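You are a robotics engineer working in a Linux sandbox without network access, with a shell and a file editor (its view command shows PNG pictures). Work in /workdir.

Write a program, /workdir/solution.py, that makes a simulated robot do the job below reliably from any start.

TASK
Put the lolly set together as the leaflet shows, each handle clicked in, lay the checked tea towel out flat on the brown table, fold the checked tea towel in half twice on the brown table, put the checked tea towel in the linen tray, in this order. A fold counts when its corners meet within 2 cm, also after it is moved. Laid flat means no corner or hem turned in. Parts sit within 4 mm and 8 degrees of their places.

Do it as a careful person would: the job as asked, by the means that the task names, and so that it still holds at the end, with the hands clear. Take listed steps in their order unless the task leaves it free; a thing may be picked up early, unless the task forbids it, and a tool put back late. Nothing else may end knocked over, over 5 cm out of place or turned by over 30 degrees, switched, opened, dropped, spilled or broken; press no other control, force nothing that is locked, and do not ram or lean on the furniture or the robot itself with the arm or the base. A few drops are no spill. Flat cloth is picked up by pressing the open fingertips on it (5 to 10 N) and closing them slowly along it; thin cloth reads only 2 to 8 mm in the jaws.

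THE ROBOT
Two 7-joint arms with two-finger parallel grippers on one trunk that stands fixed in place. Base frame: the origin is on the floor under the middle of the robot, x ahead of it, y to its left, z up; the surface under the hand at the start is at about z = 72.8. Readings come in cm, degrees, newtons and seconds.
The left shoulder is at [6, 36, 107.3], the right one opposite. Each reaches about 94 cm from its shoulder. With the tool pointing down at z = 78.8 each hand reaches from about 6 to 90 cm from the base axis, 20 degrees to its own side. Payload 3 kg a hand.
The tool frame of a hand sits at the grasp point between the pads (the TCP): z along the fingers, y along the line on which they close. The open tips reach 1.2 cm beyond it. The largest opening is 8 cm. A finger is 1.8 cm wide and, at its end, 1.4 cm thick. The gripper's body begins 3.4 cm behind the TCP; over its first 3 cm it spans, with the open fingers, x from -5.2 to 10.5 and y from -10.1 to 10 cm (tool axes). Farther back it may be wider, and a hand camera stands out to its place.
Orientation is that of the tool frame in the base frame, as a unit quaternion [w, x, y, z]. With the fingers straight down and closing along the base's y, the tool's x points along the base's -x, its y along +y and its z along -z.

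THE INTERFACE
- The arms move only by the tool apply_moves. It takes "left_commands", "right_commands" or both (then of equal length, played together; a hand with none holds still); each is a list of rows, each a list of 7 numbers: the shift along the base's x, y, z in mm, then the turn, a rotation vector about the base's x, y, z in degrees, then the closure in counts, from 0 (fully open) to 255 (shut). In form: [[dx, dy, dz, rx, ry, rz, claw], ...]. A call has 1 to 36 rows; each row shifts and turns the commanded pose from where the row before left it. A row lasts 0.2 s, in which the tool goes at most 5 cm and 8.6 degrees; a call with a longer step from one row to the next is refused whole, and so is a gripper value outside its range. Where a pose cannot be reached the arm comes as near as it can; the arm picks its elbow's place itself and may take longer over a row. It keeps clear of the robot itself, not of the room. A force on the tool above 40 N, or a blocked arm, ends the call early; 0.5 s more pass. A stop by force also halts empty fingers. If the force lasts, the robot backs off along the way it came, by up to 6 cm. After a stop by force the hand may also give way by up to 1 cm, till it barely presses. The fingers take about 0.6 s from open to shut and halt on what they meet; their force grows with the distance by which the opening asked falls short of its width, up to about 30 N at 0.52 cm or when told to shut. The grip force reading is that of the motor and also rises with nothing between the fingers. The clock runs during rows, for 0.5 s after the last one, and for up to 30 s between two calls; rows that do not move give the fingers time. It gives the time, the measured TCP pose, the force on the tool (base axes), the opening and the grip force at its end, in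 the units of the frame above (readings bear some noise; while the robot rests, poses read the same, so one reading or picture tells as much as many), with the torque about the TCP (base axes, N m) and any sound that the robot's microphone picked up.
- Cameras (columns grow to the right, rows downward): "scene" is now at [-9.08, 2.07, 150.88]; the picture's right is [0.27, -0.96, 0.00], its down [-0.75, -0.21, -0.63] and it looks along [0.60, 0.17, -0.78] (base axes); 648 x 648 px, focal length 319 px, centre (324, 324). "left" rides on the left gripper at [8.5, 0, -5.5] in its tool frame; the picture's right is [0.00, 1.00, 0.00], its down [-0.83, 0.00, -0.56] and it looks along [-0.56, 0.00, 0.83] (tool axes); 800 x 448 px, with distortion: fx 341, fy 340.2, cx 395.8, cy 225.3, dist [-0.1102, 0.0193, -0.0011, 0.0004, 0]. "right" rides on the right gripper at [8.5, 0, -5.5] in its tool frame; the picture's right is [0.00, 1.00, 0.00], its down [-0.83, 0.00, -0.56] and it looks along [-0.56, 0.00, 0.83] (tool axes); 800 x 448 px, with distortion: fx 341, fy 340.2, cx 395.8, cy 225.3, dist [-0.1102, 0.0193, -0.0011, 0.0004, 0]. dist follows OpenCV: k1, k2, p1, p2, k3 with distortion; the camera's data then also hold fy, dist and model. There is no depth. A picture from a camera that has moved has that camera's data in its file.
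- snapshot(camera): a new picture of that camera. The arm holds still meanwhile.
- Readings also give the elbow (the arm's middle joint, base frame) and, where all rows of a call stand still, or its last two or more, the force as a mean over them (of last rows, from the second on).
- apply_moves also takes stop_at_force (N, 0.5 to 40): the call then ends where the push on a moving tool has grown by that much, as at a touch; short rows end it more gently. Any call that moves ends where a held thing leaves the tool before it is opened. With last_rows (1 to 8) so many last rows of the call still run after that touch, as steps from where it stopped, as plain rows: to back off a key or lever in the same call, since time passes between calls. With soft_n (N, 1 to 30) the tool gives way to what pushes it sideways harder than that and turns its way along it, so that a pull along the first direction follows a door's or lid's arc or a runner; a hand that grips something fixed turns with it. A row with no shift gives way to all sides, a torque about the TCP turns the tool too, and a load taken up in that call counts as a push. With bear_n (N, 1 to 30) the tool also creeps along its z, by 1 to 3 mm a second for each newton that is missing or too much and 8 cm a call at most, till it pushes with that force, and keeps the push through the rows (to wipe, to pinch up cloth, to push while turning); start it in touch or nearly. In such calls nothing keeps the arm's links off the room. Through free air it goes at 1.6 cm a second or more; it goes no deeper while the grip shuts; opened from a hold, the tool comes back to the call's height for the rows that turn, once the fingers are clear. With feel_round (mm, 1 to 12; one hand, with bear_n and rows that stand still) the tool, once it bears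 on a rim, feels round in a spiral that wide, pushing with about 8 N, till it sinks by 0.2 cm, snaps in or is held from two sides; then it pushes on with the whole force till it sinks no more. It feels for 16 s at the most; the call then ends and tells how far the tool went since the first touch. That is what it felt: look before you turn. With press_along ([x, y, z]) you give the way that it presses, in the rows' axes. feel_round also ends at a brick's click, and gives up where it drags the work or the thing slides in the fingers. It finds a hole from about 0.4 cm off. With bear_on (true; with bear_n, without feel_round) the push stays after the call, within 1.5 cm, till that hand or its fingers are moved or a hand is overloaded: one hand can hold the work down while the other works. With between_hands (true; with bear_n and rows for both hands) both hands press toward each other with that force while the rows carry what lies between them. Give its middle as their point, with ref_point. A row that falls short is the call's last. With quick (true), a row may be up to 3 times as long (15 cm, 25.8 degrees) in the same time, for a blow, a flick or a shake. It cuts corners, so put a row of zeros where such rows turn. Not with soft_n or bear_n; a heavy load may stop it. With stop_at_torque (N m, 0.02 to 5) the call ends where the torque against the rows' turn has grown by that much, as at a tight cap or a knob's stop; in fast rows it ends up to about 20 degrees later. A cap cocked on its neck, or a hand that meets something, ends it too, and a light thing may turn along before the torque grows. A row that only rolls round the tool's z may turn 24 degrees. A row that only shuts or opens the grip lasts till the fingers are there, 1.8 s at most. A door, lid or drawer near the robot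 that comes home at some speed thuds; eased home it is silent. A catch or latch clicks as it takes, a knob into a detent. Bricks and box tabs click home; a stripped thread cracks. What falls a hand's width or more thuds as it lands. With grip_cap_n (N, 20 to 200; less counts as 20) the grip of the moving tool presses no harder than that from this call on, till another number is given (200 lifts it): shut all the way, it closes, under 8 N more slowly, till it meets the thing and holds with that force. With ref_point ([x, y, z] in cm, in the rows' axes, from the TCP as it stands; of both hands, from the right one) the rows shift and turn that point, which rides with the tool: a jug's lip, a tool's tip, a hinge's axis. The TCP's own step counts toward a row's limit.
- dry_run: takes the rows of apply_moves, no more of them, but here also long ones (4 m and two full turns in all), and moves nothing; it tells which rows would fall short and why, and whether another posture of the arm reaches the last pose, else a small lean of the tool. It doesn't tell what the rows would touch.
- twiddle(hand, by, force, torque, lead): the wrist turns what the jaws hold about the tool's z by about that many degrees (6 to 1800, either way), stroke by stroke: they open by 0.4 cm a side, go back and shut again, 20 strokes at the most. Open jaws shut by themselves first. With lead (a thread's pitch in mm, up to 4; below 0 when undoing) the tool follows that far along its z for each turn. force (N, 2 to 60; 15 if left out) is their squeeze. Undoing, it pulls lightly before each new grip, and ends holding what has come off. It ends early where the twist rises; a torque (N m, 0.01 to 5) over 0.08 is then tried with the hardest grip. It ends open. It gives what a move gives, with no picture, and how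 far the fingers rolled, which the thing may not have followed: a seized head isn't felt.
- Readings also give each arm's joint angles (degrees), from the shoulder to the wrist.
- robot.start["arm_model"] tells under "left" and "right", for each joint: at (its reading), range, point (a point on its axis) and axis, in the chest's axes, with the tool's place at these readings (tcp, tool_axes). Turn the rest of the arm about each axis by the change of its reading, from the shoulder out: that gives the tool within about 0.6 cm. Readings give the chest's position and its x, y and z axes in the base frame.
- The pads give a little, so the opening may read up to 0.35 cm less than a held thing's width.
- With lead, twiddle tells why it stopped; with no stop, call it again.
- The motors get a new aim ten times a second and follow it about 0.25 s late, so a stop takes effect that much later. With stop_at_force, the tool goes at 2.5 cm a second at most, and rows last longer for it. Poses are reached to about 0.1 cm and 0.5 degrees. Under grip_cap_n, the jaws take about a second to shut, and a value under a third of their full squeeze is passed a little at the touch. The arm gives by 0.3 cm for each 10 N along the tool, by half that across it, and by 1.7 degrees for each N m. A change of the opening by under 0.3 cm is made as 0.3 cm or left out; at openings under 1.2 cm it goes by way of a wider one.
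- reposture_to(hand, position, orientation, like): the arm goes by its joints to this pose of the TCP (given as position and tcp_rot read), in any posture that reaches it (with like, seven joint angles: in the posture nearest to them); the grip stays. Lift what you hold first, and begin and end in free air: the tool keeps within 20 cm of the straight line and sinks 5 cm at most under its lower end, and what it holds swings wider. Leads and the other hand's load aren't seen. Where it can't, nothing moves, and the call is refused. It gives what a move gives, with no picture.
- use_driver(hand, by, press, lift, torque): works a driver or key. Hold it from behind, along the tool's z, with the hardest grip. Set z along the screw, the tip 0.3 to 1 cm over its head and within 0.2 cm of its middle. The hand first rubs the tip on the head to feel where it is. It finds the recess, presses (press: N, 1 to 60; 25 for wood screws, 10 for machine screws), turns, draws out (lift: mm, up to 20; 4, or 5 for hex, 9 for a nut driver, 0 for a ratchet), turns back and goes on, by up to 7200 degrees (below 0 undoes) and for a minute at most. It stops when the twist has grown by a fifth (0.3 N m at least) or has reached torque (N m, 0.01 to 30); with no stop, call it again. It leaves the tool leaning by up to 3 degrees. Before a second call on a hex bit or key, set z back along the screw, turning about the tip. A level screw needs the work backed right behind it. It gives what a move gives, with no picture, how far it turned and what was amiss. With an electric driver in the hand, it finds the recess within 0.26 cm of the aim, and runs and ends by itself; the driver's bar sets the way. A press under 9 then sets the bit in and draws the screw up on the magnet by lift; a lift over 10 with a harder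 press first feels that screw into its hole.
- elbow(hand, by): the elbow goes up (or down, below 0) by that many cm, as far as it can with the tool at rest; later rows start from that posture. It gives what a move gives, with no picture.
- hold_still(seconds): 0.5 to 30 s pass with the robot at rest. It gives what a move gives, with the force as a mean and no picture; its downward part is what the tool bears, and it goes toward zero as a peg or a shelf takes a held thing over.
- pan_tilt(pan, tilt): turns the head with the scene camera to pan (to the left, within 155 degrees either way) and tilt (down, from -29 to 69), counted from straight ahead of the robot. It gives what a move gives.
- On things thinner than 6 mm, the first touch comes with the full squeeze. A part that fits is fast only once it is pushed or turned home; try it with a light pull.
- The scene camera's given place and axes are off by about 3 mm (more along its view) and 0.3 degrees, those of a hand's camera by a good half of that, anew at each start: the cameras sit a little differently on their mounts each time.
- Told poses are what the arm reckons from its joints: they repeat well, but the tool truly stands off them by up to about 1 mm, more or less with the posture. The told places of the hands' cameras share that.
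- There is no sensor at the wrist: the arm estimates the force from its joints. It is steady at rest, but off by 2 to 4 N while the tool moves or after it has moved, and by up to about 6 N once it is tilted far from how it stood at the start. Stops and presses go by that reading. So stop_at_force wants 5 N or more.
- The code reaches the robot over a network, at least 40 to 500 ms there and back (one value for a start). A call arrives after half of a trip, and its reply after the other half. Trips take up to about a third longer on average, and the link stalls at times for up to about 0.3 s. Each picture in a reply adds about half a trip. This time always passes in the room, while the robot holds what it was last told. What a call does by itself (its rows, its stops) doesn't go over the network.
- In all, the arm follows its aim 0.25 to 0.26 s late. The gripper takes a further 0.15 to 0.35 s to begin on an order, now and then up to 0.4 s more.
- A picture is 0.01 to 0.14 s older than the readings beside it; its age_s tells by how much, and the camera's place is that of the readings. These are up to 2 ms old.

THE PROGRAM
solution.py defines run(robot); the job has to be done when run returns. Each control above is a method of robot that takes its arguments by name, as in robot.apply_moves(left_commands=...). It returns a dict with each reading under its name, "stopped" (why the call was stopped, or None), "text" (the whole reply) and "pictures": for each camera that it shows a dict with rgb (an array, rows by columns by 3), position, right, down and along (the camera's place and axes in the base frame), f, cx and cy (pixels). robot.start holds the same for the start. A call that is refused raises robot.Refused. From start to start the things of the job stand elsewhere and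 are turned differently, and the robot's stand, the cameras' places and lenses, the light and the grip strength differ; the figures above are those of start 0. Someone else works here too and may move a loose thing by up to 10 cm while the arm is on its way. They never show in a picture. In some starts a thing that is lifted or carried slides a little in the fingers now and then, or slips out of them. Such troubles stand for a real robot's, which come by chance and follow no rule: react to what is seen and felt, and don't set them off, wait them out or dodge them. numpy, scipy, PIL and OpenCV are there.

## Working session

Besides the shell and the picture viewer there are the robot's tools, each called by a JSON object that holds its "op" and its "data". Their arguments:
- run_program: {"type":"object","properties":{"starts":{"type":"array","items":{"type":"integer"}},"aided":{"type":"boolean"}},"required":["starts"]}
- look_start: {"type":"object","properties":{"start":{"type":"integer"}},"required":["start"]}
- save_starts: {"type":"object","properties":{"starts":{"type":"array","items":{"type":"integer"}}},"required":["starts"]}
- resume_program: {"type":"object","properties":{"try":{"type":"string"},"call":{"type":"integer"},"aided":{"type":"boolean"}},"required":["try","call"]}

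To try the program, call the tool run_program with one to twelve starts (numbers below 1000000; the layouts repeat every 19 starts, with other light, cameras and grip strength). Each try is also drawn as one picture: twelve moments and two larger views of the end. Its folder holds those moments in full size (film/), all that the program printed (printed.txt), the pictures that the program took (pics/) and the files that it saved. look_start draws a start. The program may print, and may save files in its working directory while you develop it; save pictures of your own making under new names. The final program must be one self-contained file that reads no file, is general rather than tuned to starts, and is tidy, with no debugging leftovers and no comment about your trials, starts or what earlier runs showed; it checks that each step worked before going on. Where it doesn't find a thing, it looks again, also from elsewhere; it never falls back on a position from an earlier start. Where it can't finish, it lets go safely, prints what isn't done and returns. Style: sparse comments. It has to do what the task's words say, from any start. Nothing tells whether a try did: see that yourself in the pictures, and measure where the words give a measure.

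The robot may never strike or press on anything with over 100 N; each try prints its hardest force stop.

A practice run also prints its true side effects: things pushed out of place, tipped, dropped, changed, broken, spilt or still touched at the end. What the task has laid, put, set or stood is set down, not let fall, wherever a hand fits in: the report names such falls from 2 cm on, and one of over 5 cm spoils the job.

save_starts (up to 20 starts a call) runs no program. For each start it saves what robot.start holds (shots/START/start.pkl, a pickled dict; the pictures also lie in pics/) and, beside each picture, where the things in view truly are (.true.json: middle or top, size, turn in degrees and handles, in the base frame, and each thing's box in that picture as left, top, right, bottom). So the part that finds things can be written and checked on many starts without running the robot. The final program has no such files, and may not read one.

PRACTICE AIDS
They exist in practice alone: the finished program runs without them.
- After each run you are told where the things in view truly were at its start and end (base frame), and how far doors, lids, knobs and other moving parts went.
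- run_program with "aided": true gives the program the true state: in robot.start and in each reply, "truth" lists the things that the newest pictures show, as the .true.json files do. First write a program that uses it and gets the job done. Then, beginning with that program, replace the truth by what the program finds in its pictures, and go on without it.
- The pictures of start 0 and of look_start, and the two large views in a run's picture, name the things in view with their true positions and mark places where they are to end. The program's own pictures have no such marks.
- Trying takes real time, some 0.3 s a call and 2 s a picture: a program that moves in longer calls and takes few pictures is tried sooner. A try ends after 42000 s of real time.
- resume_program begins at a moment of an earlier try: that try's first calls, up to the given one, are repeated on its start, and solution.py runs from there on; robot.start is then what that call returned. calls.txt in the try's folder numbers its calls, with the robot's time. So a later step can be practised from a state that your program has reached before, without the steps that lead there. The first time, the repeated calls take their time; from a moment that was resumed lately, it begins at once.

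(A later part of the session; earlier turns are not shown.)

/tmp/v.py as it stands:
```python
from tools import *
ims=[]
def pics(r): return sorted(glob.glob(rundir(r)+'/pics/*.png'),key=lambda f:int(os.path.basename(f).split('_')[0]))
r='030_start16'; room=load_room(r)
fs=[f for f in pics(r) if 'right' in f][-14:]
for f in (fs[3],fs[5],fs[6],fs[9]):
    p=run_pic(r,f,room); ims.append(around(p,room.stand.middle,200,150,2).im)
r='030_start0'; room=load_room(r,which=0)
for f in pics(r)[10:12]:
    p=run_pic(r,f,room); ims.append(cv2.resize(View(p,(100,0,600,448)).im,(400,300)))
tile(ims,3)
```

```bash
cd /workdir; cat src/10_vision.py src/16_world.py; cat dev/build.sh dev/ctx.py dev/xt.py dev/x7.py dev/hm.py dev/tools.py dev/v.py
```

```text
# ---------------------------------------------------------------- colours

def ramp(value, off, on):
    return np.clip((value - off) / (on - off), 0, 1)


def tints(rgb):
    """Log ratios red/green and green/blue, and the brightness."""
    rgb = rgb.astype(np.float32)
    ln = np.log(rgb + 6)
    return ln[..., 0] - ln[..., 1], ln[..., 1] - ln[..., 2], rgb.max(-1)


def brownness(a, b):
    return ramp(a, 0.08, 0.14) * ramp(b - a, 0.1, 0.04) * ramp(a + b, 1.0, 0.85) * ramp(a - b, 0.2, 0.14)


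def backdrop(rgb):
    """The table's colour all over the picture, with its sheen and the cast of the light."""
    small = cv2.resize(rgb, None, fx=0.125, fy=0.125, interpolation=cv2.INTER_AREA).astype(np.float32)
    brown, log = brownness(*tints(small)[:2])[..., None], np.log(small + 6)
    level = ((log * brown).sum((0, 1)) + 30 * (log.mean() + [0.3, 0, -0.26])) / (brown.sum() + 30)
    for reach in (12, 5, 4):
        weight = brown * np.exp(-((log - level).mean(-1, keepdims=True) / 0.4) ** 2)
        level = ((cv2.GaussianBlur(log * weight, (0, 0), reach) + 0.03 * level)
                 / (cv2.GaussianBlur(weight, (0, 0), reach)[..., None] + 0.03))
    return cv2.resize(np.exp(level).astype(np.float32) - 6, rgb.shape[1::-1])


def colour_map(picture, colour):
    """How much each pixel looks like one of the colours of the job, from 0 to 1."""
    if colour not in picture.cache:
        a, b, light = tints(cv2.GaussianBlur(picture.rgb, (0, 0), 0.6))
        a0, b0, light0 = tints(backdrop(picture.rgb))
        da, db, lighter = a - a0, b - b0, np.log((light + 6) / (light0 + 6))
        grey = ramp((a + b) / (a0 + b0), 0.62, 0.36) * ramp(light, 25, 45)
        deep = ramp(da + db + 0.4 * np.maximum(lighter, 0), 0.28, 0.5) * ramp(da, 0.02, 0.1) * ramp(light, 30, 55)
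        washed_out = ramp(lighter, 0.19, 0.29) * ramp(da - 0.35 * db, -0.075, -0.04) * ramp(light, 150, 180)
        picture.cache.update(
            orange=np.maximum(deep, washed_out) * ramp(db - da, -0.08, -0.01),
            blue=ramp(a + b, -0.2, -0.45) * ramp(b, 0.0, -0.12),
            green=ramp(a, 0.05, -0.2) * ramp(b + 0.5 * a, 0.2, 0.4),
            pale=grey * ramp(a + b, -0.6, -0.35) * ramp(b - a, 0.3, 0.18),
            check=ramp(b - a, 0.12, 0.2) * ramp(a, -0.04, -0.09) * ramp(b + a, 0.25, 0.15) * ramp(b, -0.06, -0.01),
            cloth=grey * ramp(b, -0.2, -0.12) * ramp(b, 0.5, 0.4),
            wood=ramp(db - da, 0.07, 0.13) * ramp(da, 0.12, 0.05) * ramp(db, -0.06, -0.01) * ramp(da, -0.35, -0.25),
            brown=brownness(a, b),
            black=ramp(light, 80, 50))
    return picture.cache[colour]


# ---------------------------------------------------------------- shapes

class Hull:
    """A convex solid."""

    def __init__(self, corners):
        self.corners = np.asarray(corners, float)
        hull = ConvexHull(self.corners)
        self.planes, face = np.unique(hull.equations.round(6), axis=0, return_inverse=True)
        face = face.ravel()
        edges = [(*np.delete(hull.simplices[i], k), face[i], face[j])
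                 for i, near in enumerate(hull.neighbors) for k, j in enumerate(near) if face[i] < face[j]]
        self.edges, self.faces = np.hsplit(np.array(edges), 2)

    def distance(self, points):
        """Signed distance, which near edges errs on the short side."""
        return (points @ self.planes[:, :3].T + self.planes[:, 3]).max(-1)

    def entry(self, eye, points, grow):
        """Where the line from the eye (0) through each point (1) enters the solid; inf if it misses."""
        height = self.planes[:, :3] @ eye + self.planes[:, 3] - grow
        rate = (points - eye) @ self.planes[:, :3].T
        cut = -height / np.where(np.abs(rate) < 1e-9, 1e-9, rate)
        near, far = np.where(rate < 0, cut, -np.inf).max(1), np.where(rate >= 0, cut, np.inf).min(1)
        return np.where((near < far) & (far > 0), near, np.inf)

    def outline(self, eye, spacing):
        """Points on the silhouette and the outward direction at each."""
        facing = self.planes[:, :3] @ eye + self.planes[:, 3] > 0
        a, b = self.corners[self.edges[facing[self.faces[:, 0]] != facing[self.faces[:, 1]]].T]
        outward = unit(np.cross(b - a, a - eye))
        outward *= np.sign(((a - self.corners.mean(0)) * outward).sum(1, keepdims=True))
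        counts = np.maximum(1, np.round(norm(np.cross(b - a, unit(a - eye))) / spacing)).astype(int)
        edge = np.repeat(np.arange(len(a)), counts)
        share = (np.arange(len(edge)) - (np.cumsum(counts) - counts)[edge] + 0.5) / counts[edge]
        return a[edge] + share[:, None] * (b - a)[edge], outward[edge]


def box(low, high):
    return Hull(list(itertools.product(*zip(low, high))))


def taper(*levels):
    """Solid through rectangles given as (z, width in x, width in y)."""
    return Hull([(i * wx / 2, j * wy / 2, z) for z, wx, wy in levels for i in (-1, 1) for j in (-1, 1)])


def turned(*levels):
    """Solid through circles given as (z, diameter)."""
    return Hull([heading(a) * d / 2 + z * Z for z, d in levels for a in np.arange(0, 360, 18)])


class Shape:
    def __init__(self, name, colour, hulls, rests=(), grain=0.6):
        self.name, self.colour, self.hulls = name, colour, hulls
        self.corners = np.vstack([h.corners for h in hulls])
        self.middle = (self.corners.min(0) + self.corners.max(0)) / 2
        self.radius = norm(self.corners - self.middle).max()
        self.rests = [self.resting(R) for R in rests or [np.eye(3)]]
        skin = []
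        for hull in hulls:
            for a, b, c in hull.corners[ConvexHull(hull.corners).simplices]:
                n = int(1.5 * max(norm(b - a), norm(c - a), norm(c - b)) / grain) + 1
                skin += [a + (i * (b - a) + j * (c - a)) / n for i in range(n + 1) for j in range(n + 1 - i)]
        skin = np.vstack([self.corners, skin])
        skin = skin[self.distance(skin) > -0.01]
        self.skin = skin[np.unique(np.round(skin / grain), axis=0, return_index=True)[1]]

    def resting(self, R):
        return frame(-at_height(R @ self.middle, (self.corners @ R.T)[:, 2].min()), R)

    def distance(self, points):
        return np.min([h.distance(points) for h in self.hulls], 0)


class Thing:
    def __init__(self, shape, pose, leaning=False):
        self.shape, self.pose, self.leaning = shape, pose, leaning

    @property
    def middle(self):
        return apply(self.pose, self.shape.middle)

    @property
    def skin(self):
        return apply(self.pose, self.shape.skin)

    @property
    def lowest(self):
        return float(apply(self.pose, self.shape.corners)[:, 2].min())

    def distance(self, points):
        return self.shape.distance(apply(inverse(self.pose), points))

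    def entry(self, eye, points, grow):
        back = inverse(self.pose)
        return np.min([h.entry(apply(back, eye), apply(back, points), grow) for h in self.shape.hulls], 0)

    def outline(self, picture, spacing=4.0):
        eye = apply(inverse(self.pose), picture.eye)
        pixel = norm(eye - self.shape.middle) / picture.focal[0]
        found = [h.outline(eye, spacing * pixel) for h in self.shape.hulls]
        points, outward = (np.vstack(part) for part in zip(*found))
        free = np.all([np.isinf(h.entry(eye, points + k * pixel * outward, 0.0))
                       for h in self.shape.hulls for k in (0.5, 2.5)], 0)
        return points[free], outward[free]

    def draw(self, picture, canvas, value=1):
        for hull in self.shape.hulls:
            a, b = apply(self.pose, hull.corners)[hull.edges.T]
            points = np.linspace(a, b, 5).reshape(-1, 3)
            points = points[picture.depth(points) > 1.0]
            if len(points) > 2:
                rim = cv2.convexHull(np.round(16 * picture.project(points)).astype(np.int32))
                cv2.fillConvexPoly(canvas, rim, value, shift=4)
        return canvas


# ---------------------------------------------------------------- finding things

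class Plan:
    """A level grid, on which pictures are laid out as if seen from above."""

    def __init__(self, origin, xs, ys, cell):
        self.origin, self.cell, self.corner = origin, cell, np.array([xs[0], ys[0]], float)
        columns, rows = np.meshgrid(np.arange(round((xs[1] - xs[0]) / cell)), np.arange(round((ys[1] - ys[0]) / cell)))
        self.points = self.place(np.stack([columns, rows], -1))

    def place(self, cells):
        flat = np.asarray(cells, float) * self.cell + self.corner
        return apply(self.origin, np.concatenate([flat, np.zeros_like(flat[..., :1])], -1))

    def cells(self, points):
        return (apply(inverse(self.origin), points)[..., :2] - self.corner) / self.cell

    def lay(self, picture, image, height=0.0):
        return sample(image, picture.project(self.points + height * Z))


def disc(radius):
    size = 2 * max(int(round(radius)), 0) + 1
    return cv2.getStructuringElement(cv2.MORPH_ELLIPSE, (size, size))


def morph(mask, operation, radius):
    return cv2.morphologyEx(mask.astype(np.uint8), operation, disc(radius)) > 0


def largest(mask, weights=None):
    labels, count = ndimage.label(mask)
    if not count:
        return mask
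    return labels == 1 + np.argmax(ndimage.sum_labels(mask if weights is None else weights, labels, 1 + np.arange(count)))


def cells_of(mask):
    return np.argwhere(mask)[:, ::-1].astype(np.float32)


def rectangle(points):
    """Middle, direction of the long side, length and width of the least rectangle round the points."""
    middle, (a, b), turn = cv2.minAreaRect(np.ascontiguousarray(points[:, :2], np.float32))
    return at_height(middle, points[:, 2].mean()), wrap(turn if a >= b else turn + 90, 180), max(a, b), min(a, b)


def find_table(picture, z):
    """The rectangle of the table's size that has its colour inside and the clearest edges."""
    a, b, light = tints(picture.rgb)
    looks = np.dstack([4 * a, 4 * b, np.log(light + 6)])
    ahead = Plan(frame(z * Z), (45, 85), (-40, 40), 1.0)
    brown = ahead.lay(picture, looks)[ahead.lay(picture, colour_map(picture, "brown")) > 0.5]
    if not len(brown):
        return None
    off = (cv2.blur(looks, (3, 3)) - np.median(brown, 0)) * np.float32([1, 1, 0.5])
    looks = np.dstack([looks, ramp(norm(off) + np.abs(off[..., 0] - off[..., 1]), 0.9, 0.4)])
    found = []
    for turn in np.arange(-24, 24.1, 0.75):
        plan = Plan(frame(z * Z, rot(Z, turn)), (5, 140), (-110, 110), 0.5)
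        laid = plan.lay(picture, looks)
        score = 2 * cv2.blur(laid[..., 3], (140, 256))
        for axis, length, half in ((1, 256, 70), (0, 140, 128)):
            smooth = cv2.blur(laid, (1, 25) if axis else (25, 1))
            step = np.tanh(norm((np.roll(smooth, 2, axis) - np.roll(smooth, -2, axis))[..., :3]) / 0.6)
            for side in (-1, 1):
                edge = ndimage.uniform_filter1d(step * np.roll(smooth[..., 3], 3 * side, axis), length, 1 - axis)
                score += np.roll(edge, -side * half, axis)
        score = score[134:-134, 76:-76]
        row, column = np.unravel_index(score.argmax(), score.shape)
        found.append((score.max(), turn, plan.place([column + 7.5, row + 134])))
    score, turn, front = max(found, key=lambda f: f[0])
    return Thing(TABLE, frame(front, rot(Z, turn))) if score > 1.6 else None


def find_tray(picture, table):
    plan = Plan(table.pose, (0, 70), (-68, 68), 0.5)
    wood = cv2.GaussianBlur(plan.lay(picture, colour_map(picture, "wood"), 2.5), (0, 0), 1.5) > 0.35
    wood = largest(morph(ndimage.binary_fill_holes(wood), cv2.MORPH_OPEN, 3), wood)
    if wood.sum() < 1600:
        return None
    middle, turn, _, _ = rectangle(plan.place(cells_of(wood)))
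    tray = Thing(TRAY, frame(middle, rot(Z, turn)))
    return tray if fit(tray, [(picture, hiders(picture))], (2, 2, 0, 0, 0, 5)) > 0.4 else None


def find_leaflet(picture, table):
    plan = Plan(table.pose, (25, 66), (-64, 64), 0.5)
    covered = (plan.lay(picture, colour_map(picture, "pale")) > 0.5) & ~(plan.lay(picture, towel_map(picture)) > 0.5)
    sheet = largest(morph(morph(covered, cv2.MORPH_CLOSE, 1), cv2.MORPH_OPEN, 1))
    lines = np.flatnonzero(sheet.any(1))
    if len(lines) < 40:
        return None
    foot = plan.place(np.column_stack([sheet[lines].argmax(1), lines]))
    on_line = max((np.abs((foot - a) @ np.cross(unit(b - a), Z)) < 0.6 for a, b in zip(foot, foot[25:])), key=np.sum)
    first, last = foot[on_line][[0, -1]]
    along = unit(last - first)
    leaflet = Thing(LEAFLET, aim(last - 21 * along + 9.65 * np.cross(along, Z), Z, np.cross(along, Z)))
    fit(leaflet, [(picture, ())], (1, 1, 0, 0, 0, 2), reaches=(5, 3))
    return leaflet


def find_heap(picture, table):
    """Points that fill the crumpled towel."""
    plan = Plan(table.pose, (0, 70), (-50, 64), 1.5)
    footprint = plan.lay(picture, towel_map(picture)) > 0.5
    return np.vstack([plan.points[footprint & (plan.lay(picture, towel_map(picture), z) > 0.5)] + z * Z for z in (0.5, 2, 3.5)])


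def coverage(thing, pictures, others):
    """Share of the thing's unhidden outside that shows its colour."""
    inner = thing.middle + 0.85 * (thing.skin - thing.middle)
    seen = [np.zeros(1)]
    for picture in pictures:
        shown = picture.inside(picture.project(inner))
        for other in hiders(picture, others):
            shown &= other.entry(picture.eye, inner, 0.1) > 1
        if shown.any():
            seen.append(sample(colour_map(picture, thing.shape.colour), picture.project(inner[shown])))
    return float(np.concatenate(seen).mean())


def hiders(picture, things=()):
    return list(things) + ([] if picture.tool is None else fingers(picture.tool, picture.opening))


def shadow(picture, things, grow=2):
    canvas = np.zeros((picture.height, picture.width), np.uint8)
    for thing in things:
        thing.draw(picture, canvas)
    return morph(canvas, cv2.MORPH_DILATE, grow)


def towel_map(picture):
    """Pixels of the checked cloth, told from other pale things by its green stripes."""
    if "towel" not in picture.cache:
        per_cm = picture.focal[0] / max(1.3 * (picture.eye[2] - TABLE_HEIGHT), 10.0)
        stripes = morph(colour_map(picture, "check") > 0.5, cv2.MORPH_OPEN, 0.2 * per_cm)
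        woven = largest(morph(stripes, cv2.MORPH_CLOSE, 2.2 * per_cm))
        woven &= woven.sum() > 25 * per_cm ** 2
        near = ndimage.distance_transform_edt(~woven) < 3.2 * per_cm if woven.any() else woven
        picture.cache["towel"] = (largest(near & (colour_map(picture, "cloth") > 0.5)) | woven).astype(np.float32)
    return picture.cache["towel"]


def evidence(picture, colour, known):
    """Per pixel: above 0 where it speaks for a thing of that colour, below 0 where against it."""
    alike = colour_map(picture, colour)
    covering = np.max([colour_map(picture, c) for c in ("orange", "blue", "green", "pale", "wood")], 0)
    votes = alike - 0.3 * (1 - alike) - 1.5 * (1 - covering)
    votes[towel_map(picture) > 0.5] = -0.6
    taken = shadow(picture, [t for t in known if t.shape.colour == colour or t.shape is LEAFLET], 1)
    votes[taken] = np.minimum(votes[taken], 0.0)
    votes[shadow(picture, hiders(picture))] = 0.0
    return votes


def find(shape, pictures, table, known):
    """The best match for one more thing of this shape on the table, or None."""
    maps = [evidence(p, shape.colour, known) for p in pictures]
    probe = shape.skin[::1 + len(shape.skin) // 50]
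    probe = shape.middle + 0.9 * (probe - shape.middle)
    views = [(p, hiders(p, known)) for p in pictures]
    ground = Plan(table.pose, (0, 62), (-64, 64), 0.6).points.reshape(-1, 3)

    def votes(points):
        seen = np.array([sample(m, p.project(points)) for p, m in zip(pictures, maps)])
        return seen.sum(0) / np.maximum((seen != 0).sum(0), 2)

    def likely(heights):
        points = np.vstack([(ground + z * Z)[votes(ground + z * Z) > 0.25] for z in heights])
        for other in known:
            points = points[other.distance(points) > 0.3]
        return points

    def search(spots, rests, spread):
        guesses, best = [], (0.0, None)
        for rest in rests if len(spots) else ():
            poses = [frame(R=rot(Z, yaw)) @ rest for yaw in range(0, 360, 12)]
            scores = np.array([votes(spots[:, None] + apply(pose, probe)).mean(1) for pose in poses])
            for _ in range(3):
                turn, spot = np.unravel_index(scores.argmax(), scores.shape)
                guesses.append((scores[turn, spot], shifted(poses[turn], spots[spot])))
                scores[:, norm(spots - spots[spot]) < 3] = -9
        guesses.sort(key=lambda guess: -guess[0])
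        for score, pose in guesses[:10]:
            if score > max(guesses[0][0] - 0.35, -0.2):
                thing = Thing(shape, pose, spread[3] > 0)
                share = fit(thing, views, spread, reaches=(9, 6, 4, 3))
                filled = votes(apply(thing.pose, probe)).mean()
                if min(share / 0.4, filled / 0.25) > (0.5 if shape is STAND else 1) and share + filled > best[0]:
                    best = share + filled, thing
                    thing.score = round(share, 2), round(float(filled), 2)  #D
        return best

    spots = np.unique(likely((0.8, 1.6, 2.6)) * (1 - Z), axis=0) + ground[0] * Z
    score, thing = search(spots[::1 + len(spots) // 900], shape.rests, (0.8, 0.8, 0.1, 0, 0, 10))
    if score < 1.45 and shape in DEPTHS:
        spots = likely(np.arange(1.2, 10, 0.8))
        tilts = [rot(Y, tilt) @ rot(Z, spin) for tilt in range(15, 180, 25) for spin in range(0, 1 if shape is FUNNEL else 180, 30)]
        rival, leaner = search(spots[::1 + len(spots) // 250], [frame(-R @ shape.middle, R) for R in tilts], (0.8,) * 3 + (12,) * 3)
        if rival > max(score + 0.15, 1.25) and leaner.lowest > ground[0, 2] - 0.5:
            return leaner
    return thing


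#!/bin/bash
# usage: build.sh [extra dev files]
cd /workdir && cat src/*.py "$@" > solution.py && python3 -c "import ast;ast.parse(open('solution.py').read())" && cat src/*.py > dev/lib.py && wc -l solution.py
# usage: ctx.py RUNGLOB...  -> writes /tmp/ctx.py with restore(robot); context chosen by the scene camera's focal length
from tools import *
def plain(x):
    if isinstance(x,np.ndarray): return ('nd',x.shape,np.round(x,6).ravel().tolist())
    if isinstance(x,dict): return {k:plain(v) for k,v in x.items()}
    if isinstance(x,(list,tuple)): return type(x)(plain(v) for v in x)
    if isinstance(x,np.generic): return x.item()
    return x
C={}
for r in sys.argv[1:]:
    fs=glob.glob(rundir(r)+'/pics/*_scene.json'); j=json.load(open(fs[0])); k=json.load(open(glob.glob(rundir(r)+'/pics/*_left.json')[0]))
    C[(j['f'],k['f'],k['cx'])]=plain(load_room(r).d)
print(list(C))
open('/tmp/ctx.py','w').write(f'''
CTX={C!r}
def restore(robot):
    def un(x):
        if isinstance(x,tuple) and len(x)==3 and x[0]=='nd': return np.array(x[2]).reshape(x[1])
        if isinstance(x,dict): return {{k:un(v) for k,v in x.items()}}
        if isinstance(x,(list,tuple)): return type(x)(un(v) for v in x)
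        return x
    robot=Spy(robot); a,b=(robot.snapshot(camera=c)["pictures"][c] for c in ("scene","left"))
    d=un(CTX[min(CTX,key=lambda k:norm(np.subtract(k,(a['f'],b['f'],b['cx']))))])
    rig=Rig.__new__(Rig); rig.robot=robot; rig.arms={{h:Arm(d['start'],h) for h in HANDS}}
    rig.mounts,rig.mount_errors=d['mounts'],d['errors']; rig.rest()
    rig.asked={{h:0.0 if rig.state[h+'_finger_force']>10 else rig.opening(h) for h in HANDS}}
    SH={{s.name:s for s in (MOULD,HANDLE,FUNNEL,STAND,BLOCK,TRAY,LEAFLET,TABLE)}}
    room=Room(rig); t=lambda x:None if x is None else Thing(SH[x[0]],x[1])
    for k in ("table","tray","leaflet","stand","block"): setattr(room,k,t(d[k]))
    room.loose=[t(x) for x in d['loose']]; room.seated={{k:t(x) for k,x in d['seated'].items()}}; room.heap=d['heap']; room.felt=True
    robot.start=d['start']; dump(room,'room0.pkl')
    return room
''')

def show(rig,tag,hs=HANDS):
    for h in ([hs] if isinstance(hs,str) else hs): log(tag,h,rig.place(h),rig.force(h),rig.opening(h),rig.state[h+'_finger_force'])
    if extra(rig): log('     ',extra(rig))
def run(robot):
    import traceback
    room=restore(robot)
    try: experiment(room,room.rig)
    except Exception as e: log(traceback.format_exc()); print('EXC',repr(e)[:80])
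def experiment(room,rig):
    S=Spreading(room); log('site',S.site[:3,3],room.towel_site()[1])
    S.spread()
# hm.py cols run:first[:last] ...: montage of hand / scene pictures
from tools import *
ims=[]
for a in sys.argv[2:]:
    r,i,j=(a+':').split(':')[:3]
    for f in sorted(glob.glob(rundir(r)+'/pics/*.png'),key=lambda f:int(os.path.basename(f).split('_')[0]))[int(i):int(j) if j else None]:
        p=load(f); ims.append(cv2.resize(View(p,(100,0,600,448)).im,(300,224),interpolation=cv2.INTER_AREA) if p.camera!='scene' else around(p,[62,12,80],333,249,.9).im); cv2.putText(ims[-1],os.path.basename(f)[:-4],(4,14),0,.45,(0,255,255))
tile(ims,int(sys.argv[1]))
from lib import *
import json,glob,pickle,time,sys,os
np.set_printoptions(precision=2,suppress=True,linewidth=220)
def load(f):
    d=json.load(open(f[:-4]+'.json')); d['rgb']=cv2.imread(f)[...,::-1]
    cam=os.path.basename(f)[:-4].split('_')[1]
    p=Picture(d,cam)
    if cam!='scene':
        p.tool=p.told@inverse(aim([8.53,0,-5.56],[-.561,0,.828],[0,1,0]))
    return p
class View:
    def __init__(s,pic,box=None,k=1):
        s.pic=pic; s.k=k; x,y,w,h=box or (0,0,pic.width,pic.height); s.o=np.array([x,y])
        M=np.array([[k,0,(-x+.5)*k-.5],[0,k,(-y+.5)*k-.5]],float)
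        s.im=cv2.warpAffine(pic.rgb[...,::-1].copy(),M,(int(w*k),int(h*k)),flags=cv2.INTER_CUBIC)
    def px(s,uv): return (np.asarray(uv)-s.o+.5)*s.k-.5
    def line(s,a,b,c=(0,255,0)):
        P=np.linspace(a,b,8)
        if (s.pic.depth(P)<1).any(): return
        cv2.polylines(s.im,[(s.px(s.pic.project(P))*16).astype('i4')],False,c,1,cv2.LINE_AA,4)
    def dots(s,uv,c=(0,255,0),r=1):
        for p in s.px(np.reshape(uv,(-1,2))): cv2.circle(s.im,tuple(int(v) for v in np.round(p)),r,c,-1)
    def box(s,T,lo,hi,c=(0,255,0)):
        C=np.array(list(itertools.product(*zip(lo,hi))),float)
        for i in range(8):
            for j in (1,2,4):
                if not i&j: s.line(apply(T,C[i]),apply(T,C[i|j]),c)
def around(pic,P,w,h,k):
    u,v=pic.project(P); return View(pic,(int(u-w/2),int(v-h/2),w,h),k)
def tile(ims,cols,out='/workdir/dev/a.png'):
    h=max(i.shape[0] for i in ims); w=max(i.shape[1] for i in ims)
    rows=-(-len(ims)//cols); M=np.zeros((rows*h,cols*w,3),'u1')
    for k,i in enumerate(ims): M[k//cols*h:k//cols*h+i.shape[0],k%cols*w:k%cols*w+i.shape[1]]=i if i.ndim==3 else i[...,None]
    cv2.imwrite(out,M)
def shot(s,cam):
    d=pickle.load(open(f'/workdir/shots/{s}/start.pkl','rb'))
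    if cam=='scene': return Picture(d['pictures'][cam],cam)
    p=Picture(d['pictures'][cam],cam); p.tool=read_pose(d,cam); p.opening=d[cam+'_gripper_width']; return p
def show_fit(v,thing,others=(),reach=3):
    p=v.pic
    l,px,n,c=match_outline(thing,p,reach,others)
    v.dots(px,(0,0,255)); v.dots(p.project(apply(thing.pose,thing.outline(p,2)[0])),(0,255,0),0)
    return v
def pic(d):
    p=Picture.__new__(Picture); p.__dict__.update(d); return p
def survey(run):
    d=pickle.load(open(f'/workdir/runs/{run}/survey.pkl','rb'))
    d['scene']=pic(d['scene']); d['views']=[pic(x) for x in d['views']]; d['cal']={h:[pic(x) for x in v] for h,v in d['cal'].items()}; return d
def outl(v,things,c=(0,255,0)):
    for t in things:
        if t is not None: v.dots(v.pic.project(apply(t.pose,t.outline(v.pic,1.5)[0])),c,0)
    return v
SH={s.name:s for s in (MOULD,HANDLE,FUNNEL,STAND,BLOCK,TRAY,LEAFLET,TABLE)}
def rundir(r): return sorted(glob.glob(f'/workdir/runs/{r}'))[-1]
def load_room(r,rig=None,which=-1):
    f=sorted(glob.glob(rundir(r)+'/room*.pkl'),key=lambda f:int(f.split('room')[-1][:-4]))[which]
    d=pickle.load(open(f,'rb')); room=Room(rig); t=lambda x:None if x is None else Thing(SH[x[0]],x[1])
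    for k in ("table","tray","leaflet","stand","block"): setattr(room,k,t(d[k]))
    room.loose=[t(x) for x in d['loose']]; room.seated={k:t(x) for k,x in d['seated'].items()}; room.heap=d['heap']; room.d=d
    return room
def run_pic(r,f,room,opening=1.5):
    if isinstance(f,int): f=glob.glob(rundir(r)+f'/pics/{f:03d}_*.png')[0]
    p=load(f); p.file=os.path.basename(f)
    if p.camera!='scene':
        p.tool=p.told@inverse(room.d['mounts'][p.camera]); p.pose=p.told@room.d['errors'][p.camera]; p.opening=opening
    return p
def survey_pics(r,room):
    fs=sorted(glob.glob(rundir(r)+'/pics/*.png')); k=max(i for i,f in enumerate(fs) if 'scene' in f)
    return run_pic(r,fs[k],room),[run_pic(r,f,room) for f in fs[k+1:]]
class Top:
    def __init__(s,room,k=2.0,loose=False):
        s.k=k; s.im=np.full((int(115*k),int(170*k),3),255,'u1')
        for t,c in [(room.table,(190,210,230)),(room.tray,(60,170,220)),(room.leaflet,(150,150,150)),(room.stand,(220,120,30)),(room.block,(40,110,170))]+[(t,(0,0,255)) for t in room.loose if loose]:
            if t: cv2.fillConvexPoly(s.im,cv2.convexHull(s.px(apply(t.pose,t.shape.corners))),c)
        for y in (36,-36): cv2.circle(s.im,tuple(map(int,s.px([[6,y]])[0])),int(80*k),(0,160,0),1)
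    def px(s,P): P=np.asarray(P,float); return np.round(np.stack([(90-P[:,1])*s.k,(125-P[:,0])*s.k],1)).astype('i4')
    def poly(s,P,c,closed=True): cv2.polylines(s.im,[s.px(P)],closed,c,1)
    def text(s,t): cv2.putText(s.im,str(t),(3,15),0,.5,(0,0,0)); return s.im
def notes(r,kind=None):
    f=open(rundir(r)+'/notes.pkl','rb'); out=[]
    try:
        while 1: out.append(pickle.load(f))
    except EOFError: pass
    fs=sorted(glob.glob(rundir(r)+'/pics/*.png'),key=lambda f:int(os.path.basename(f).split('_')[0]))
    fs=[f for f in fs if not os.path.basename(f).startswith('000')]
    for n in out: n['files']=fs[n['pic']-n.get('n',1):n['pic']]; n['run']=r
    return [n for n in out if kind in (None,n['kind'])]
def watch_views(n,room):
    things=[Thing(SH[a],b) for a,b in n['things']]; views=[]
    for f in n['files']:
        p=run_pic(n['run'],f,room); p.opening=n['openings'][p.camera]; o=OTHER[p.camera]
        views.append((p,hiders(p,things)+hand_parts(n['poses'][o],n['openings'][o])))
    return views
from tools import *
r='031_start13'; room=load_room(r); room.hidden=lambda p:shadow(p,hiders(p,room.things(room.tray)),3)
S=Towel(room)
for n in (404,448,492,539):
    o=Outline(room,run_pic(r,n,room))
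    print(n,'mid %.0f'%o.weave(S.at(-7,0),6),[(np.round(apply(inverse(S.site),c.tip)[:2]).tolist(),round(c.angle),round(wrap(bearing(c.inward)-45,90)),round(o.weave(c.tip,7))) for c in o.corners(150)])
```

```bash
cd /workdir; cat runs/031_start13/log.txt | cut -c1-260; ls runs/031_start13/pics | grep png | tr '\n' ' '; cd dev; python3 hm.py 5 031_start13:0:40
```

```text
[3 610s 739r] site [59.95 10.83 73.14] 2.14
[5 612s 741r] SHEET 0.28 33.5 20.5 corners [3.68 5.77 6.8  4.83] hems [2.87 5.04 5.44 3.12] at [7.2 7.8 0. ] 45 | true 57.0,12.7,73.1 64.1,4.4,74.1 75.3,28.1,73.1 60.7,28.8,73.2 0.26
[7 617s 745r] corner [64.32  4.66 73.14] 95 angle 103 expected [65.26  5.43 73.14] | true 57.0,12.7,73.1 64.1,4.4,74.1 75.3,28.1,73.1 60.7,28.8,73.2 0.26
[13 634s 797r] pinch left [63.68  6.21 73.14] 8.0 touch 0.31 lean 0 0.36
[16 643s 836r] hang 49.5 [ 58.04  -1.23 138.8 ] | true 51.0,-8.9,121.7 58.3,0.3,139.5 47.7,-9.6,96.5 61.8,-10.4,87.6 0.1
[19 655s 883r] corner [60.74 -7.45 73.14] 109 angle 92 expected [57.9   1.56 73.14] | true 52.6,38.5,74.9 54.3,35.8,94.7 48.3,-0.8,73.1 61.1,-7.5,73.3 0.24
[21 660s 898r]   elbow right [-3.99  7.94  1.52] [-2.29  4.32  0.47] [0.09 0.31]
[26 676s 964r] pinch right [60.12 -5.98 73.14] 6.2 touch -0.02 lean 0 0.26
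[34 696s 1024r] hang 54.8 [ 55.44  19.92 139.43] | true 50.5,18.2,91.9 55.2,27.0,80.5 61.2,21.4,108.5 56.1,20.1,138.3 0.12
[38 705s 1049r] corner [54.91 24.33 73.14] -61 angle 102 expected [56.23 17.47 73.14] | true 54.5,2.6,73.1 54.9,24.4,73.1 63.9,-11.3,74.5 59.7,-15.8,97.8 0.32
[44 727s 1100r] pinch left [55.69 22.93 73.14] 7.2 touch -0.14 lean 0 0.23
[51 746s 1149r] hang 60.0 [ 57.82  -1.06 139.18] | true 54.6,2.4,107.9 58.2,-1.3,138.1 58.6,-5.4,91.3 52.9,-7.7,80.1 0.13
[54 757s 1177r] corner [54.37 -7.43 73.14] 108 angle 95 expected [57.9   1.56 73.14] | true 52.4,31.9,73.1 54.4,34.5,103.2 57.9,17.4,73.1 54.8,-7.6,73.1 0.35
[60 778s 1218r] pinch right [53.98 -5.87 73.14] 6.6 touch -0.04 lean 0 0.21
[64 792s 1254r] flaps [  9.61 -12.22]96 | true 65.3,23.1,74.2 43.5,33.3,77.2 71.2,-1.0,73.2 48.5,-13.9,77.1 0.49
[68 800s 1273r] corner [70.84 -0.8  73.14] 172 angle 95 expected [70.78 -0.32 73.14] | true 65.3,23.1,74.2 43.5,33.3,77.2 71.2,-1.0,73.2 46.0,-18.6,73.1 0.5
[74 822s 1326r] pinch right [69.26 -0.48 73.14] 6.6 touch 0.01 lean 0 0.21
[78 832s 1354r] sheet [ 1.8 -0.5 -0.2] [-1.1  3.  -0.2] | true 43.8,5.2,92.2 39.7,32.3,110.2 45.1,-14.8,110.8 36.6,-13.0,80.5 0.17
[84 848s 1383r] SHEET 0.46 57.4 26.5 corners [19.62 13.22  0.57  1.25] hems [17.07 11.75  1.2  17.27] at [10.89 -5.83  0.  ] 32 | true 60.6,7.6,73.1 73.2,35.6,73.1 79.1,-10.3,73.8 47.2,-14.9,75.4 0.43
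[86 853s 1387r] corner [72.37 35.93 73.14] -105 angle 67 expected [73.33 37.09 73.14] | true 60.6,7.6,73.1 73.2,35.6,73.1 79.1,-10.3,73.8 47.2,-14.9,75.4 0.43
[92 867s 1406r] pinch left [72.34 34.28 73.14] 4.8 touch -0.14 lean 0 0.31
[95 876s 1436r] hang 60.0 [ 57.87  -1.05 139.17] | true 56.4,0.1,111.8 58.1,-0.5,138.3 60.4,-7.8,93.3 50.2,-7.3,83.9 0.12
[98 888s 1469r] corner [47.34 -0.33 73.14] 107 angle 79 expected [57.9   1.56 73.14] | true 53.0,35.6,75.6 54.4,35.1,103.5 60.0,18.4,73.8 48.4,-0.3,73.1 0.24
[104 905s 1516r] pinch right [47.35  1.35 73.14] 5.8 touch -0.03 lean 0 0.26
[108 920s 1566r] flaps [  5.43 -10.8 ]90 [ 4.02 11.65]101 [-17.62  21.67]126 | true 62.8,22.5,73.6 43.5,34.0,77.5 66.6,0.1,73.6 49.4,-16.1,79.3 0.5
[112 927s 1589r] corner [66.45  0.08 73.14] 175 angle 87 expected [66.47  0.66 73.14] | true 62.8,22.5,73.6 43.5,34.0,77.5 66.6,0.0,73.6 46.3,-16.8,73.1 0.51
[118 944s 1635r] pinch right [64.86  0.22 73.14] 6.4 touch 0.0 lean 0 0.18
[122 953s 1668r] sheet [ 3.  -3.1  1.1] [-2.8  3.9  0.2] | true 43.8,5.6,98.4 40.1,32.7,110.6 45.2,-14.8,110.6 40.0,-13.0,79.8 0.17
[128 970s 1707r] SHEET 0.48 47.7 33.4 corners [ 1.96  0.73  0.68 25.68] hems [ 2.26  0.77 23.13 22.78] at [2.18 1.84 0.  ] 1 | true 65.3,7.7,73.1 74.2,36.1,73.2 80.5,-9.9,73.5 46.6,-12.0,74.0 0.46
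[130 974s 1711r] corner [73.25 36.72 73.14] -100 angle 72 expected [74.1  37.78 73.14] | true 65.3,7.7,73.1 74.2,36.1,73.2 80.5,-9.9,73.5 46.6,-12.0,74.0 0.46
[136 993s 1757r] pinch left [72.77 35.18 73.14] 4.4 touch -0.13 lean 0 0.36
[139 1002s 1787r] hang 60.0 [ 57.92  -1.07 139.12] | true 58.6,1.7,113.3 58.3,-0.4,137.9 56.8,-12.1,96.5 49.4,-3.6,85.4 0.12
[142 1014s 1820r] corner [46.43  6.47 73.14] 118 angle 98 expected [57.9   1.56 73.14] | true 53.0,36.3,77.4 54.3,35.4,103.3 59.0,15.8,75.1 46.9,6.3,73.7 0.22
[148 1031s 1869r] pinch right [45.69  7.89 73.14] 6.4 touch -0.01 lean 0 0.21
[152 1046s 1921r] flaps [ 8.14 -9.76]85 [ 4.24 15.55]105 | true 62.8,26.5,73.5 43.5,34.2,77.2 69.0,1.2,73.7 48.6,-15.0,78.9 0.51
[156 1054s 1944r] corner [68.86  1.27 73.14] 173 angle 90 expected [69.06  1.97 73.14] | true 62.8,26.5,73.5 43.4,34.2,77.3 69.0,1.2,73.7 54.5,-9.8,73.3 0.51
[162 1073s 1996r] pinch right [67.27  1.46 73.14] 6.0 touch 0.0 lean 0 0.23
[166 1083s 2031r] sheet [ 2.  -3.4  1.6] [-1.2  4.5  1.7] | true 44.6,6.8,98.1 40.2,32.8,110.3 45.2,-14.7,110.8 38.7,-11.4,79.1 0.18
[172 1100s 2068r] SHEET 0.49 54.8 29.3 corners [21.46 13.17  0.22  0.42] hems [18.19 11.56  1.59 18.79] at [11.79 -4.89  0.  ] 37 | true 67.4,8.5,73.1 74.2,35.9,73.2 79.3,-10.1,73.8 45.0,-9.5,73.9 0.46
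[174 1107s 2072r]   elbow left [-7.95 -5.27  1.8 ] [-4.29 -2.85  0.52] [0.1  0.26]
[175 1107s 2073r] corner [45.28 -9.37 73.14] 30 angle 86 expected [45.68 -8.66 73.14] | true 67.4,8.5,73.1 74.2,35.9,73.2 79.3,-10.1,73.8 45.0,-9.5,73.9 0.46
[181 1124s 2101r] pinch left [46.72 -8.65 73.14] 6.2 touch -0.13 lean 0 0.21
[184 1132s 2130r] hang 55.1 [ 58.06  -1.38 138.77] | true 47.7,-6.5,92.4 63.0,1.0,81.5 60.0,0.3,109.7 57.7,-0.8,139.1 0.11
[188 1142s 2168r] corner [68.63  5.72 73.14] 129 angle 112 expected [57.9   1.56 73.14] | true 47.4,15.2,73.1 62.9,8.8,73.8 56.0,35.6,73.1 53.4,35.0,100.8 0.3
[194 1160s 2221r] pinch right [67.46  6.83 73.14] 8.0 touch 0.01 lean 0 0.44
[199 1178s 2296r] flaps [ 5.64 13.73]93 | true 55.4,-7.8,73.1 46.2,-12.0,77.6 64.3,24.6,73.2 43.3,33.8,79.2 0.39
[204 1192s 2352r] corner [63.89 24.36 73.14] -154 angle 94 expected [64.13 25.07 73.14] | true 55.4,-7.8,73.1 46.2,-11.9,77.6 64.3,24.6,73.2 45.3,35.9,74.3 0.4
[210 1211s 2427r] pinch left [62.5  23.57 73.14] 6.6 touch -0.13 lean 0 0.23
[214 1220s 2458r] sheet [ 2.6 -0.6  1.2] [-2.2  2.3  1.3] | true 45.4,-20.7,92.7 41.5,-14.2,108.4 40.1,32.8,112.4 38.3,26.2,79.3 0.16
[221 1239s 2487r] SHEET 0.80 51.0 32.9 corners [0.55 1.46 9.25 6.18] hems [1.83 6.53 6.68 5.23] at [ 2.49 -0.5  -0.  ] 2 | true 66.5,-13.8,73.1 73.3,-11.2,74.1 75.4,36.7,73.1 45.0,27.0,73.1 0.73
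[221 1239s 2487r] Traceback (most recent call last):
  File "solution.py", line 2131, in run
    try: experiment(room,room.rig)
         ~~~~~~~~~~^^^^^^^^^^^^^^^
  File "solution.py", line 2135, in experiment
    S.spread()
    ~~~~~~~~^^
  File "solution.py", line 1981, in spread
    raise Failure("the towel does not come to lie flat")
<run_path>.Failure: the towel does not come to lie flat

338_scene.png 339_left.png 342_scene.png 344_left.png 353_scene.png 356_right.png 372_scene.png 376_left.png 390_scene.png 393_right.png 404_scene.png 408_right.png 418_scene.png 424_scene.png 426_left.png 435_scene.png 438_right.png 448_scene.png 452_right.png 462_scene.png 468_scene.png 470_left.png 479_scene.png 482_right.png 492_scene.png 496_right.png 506_scene.png 512_scene.png 515_left.png 524_scene.png 528_right.png 539_scene.png 544_left.png 554_scene.png 561_scene.png 
```

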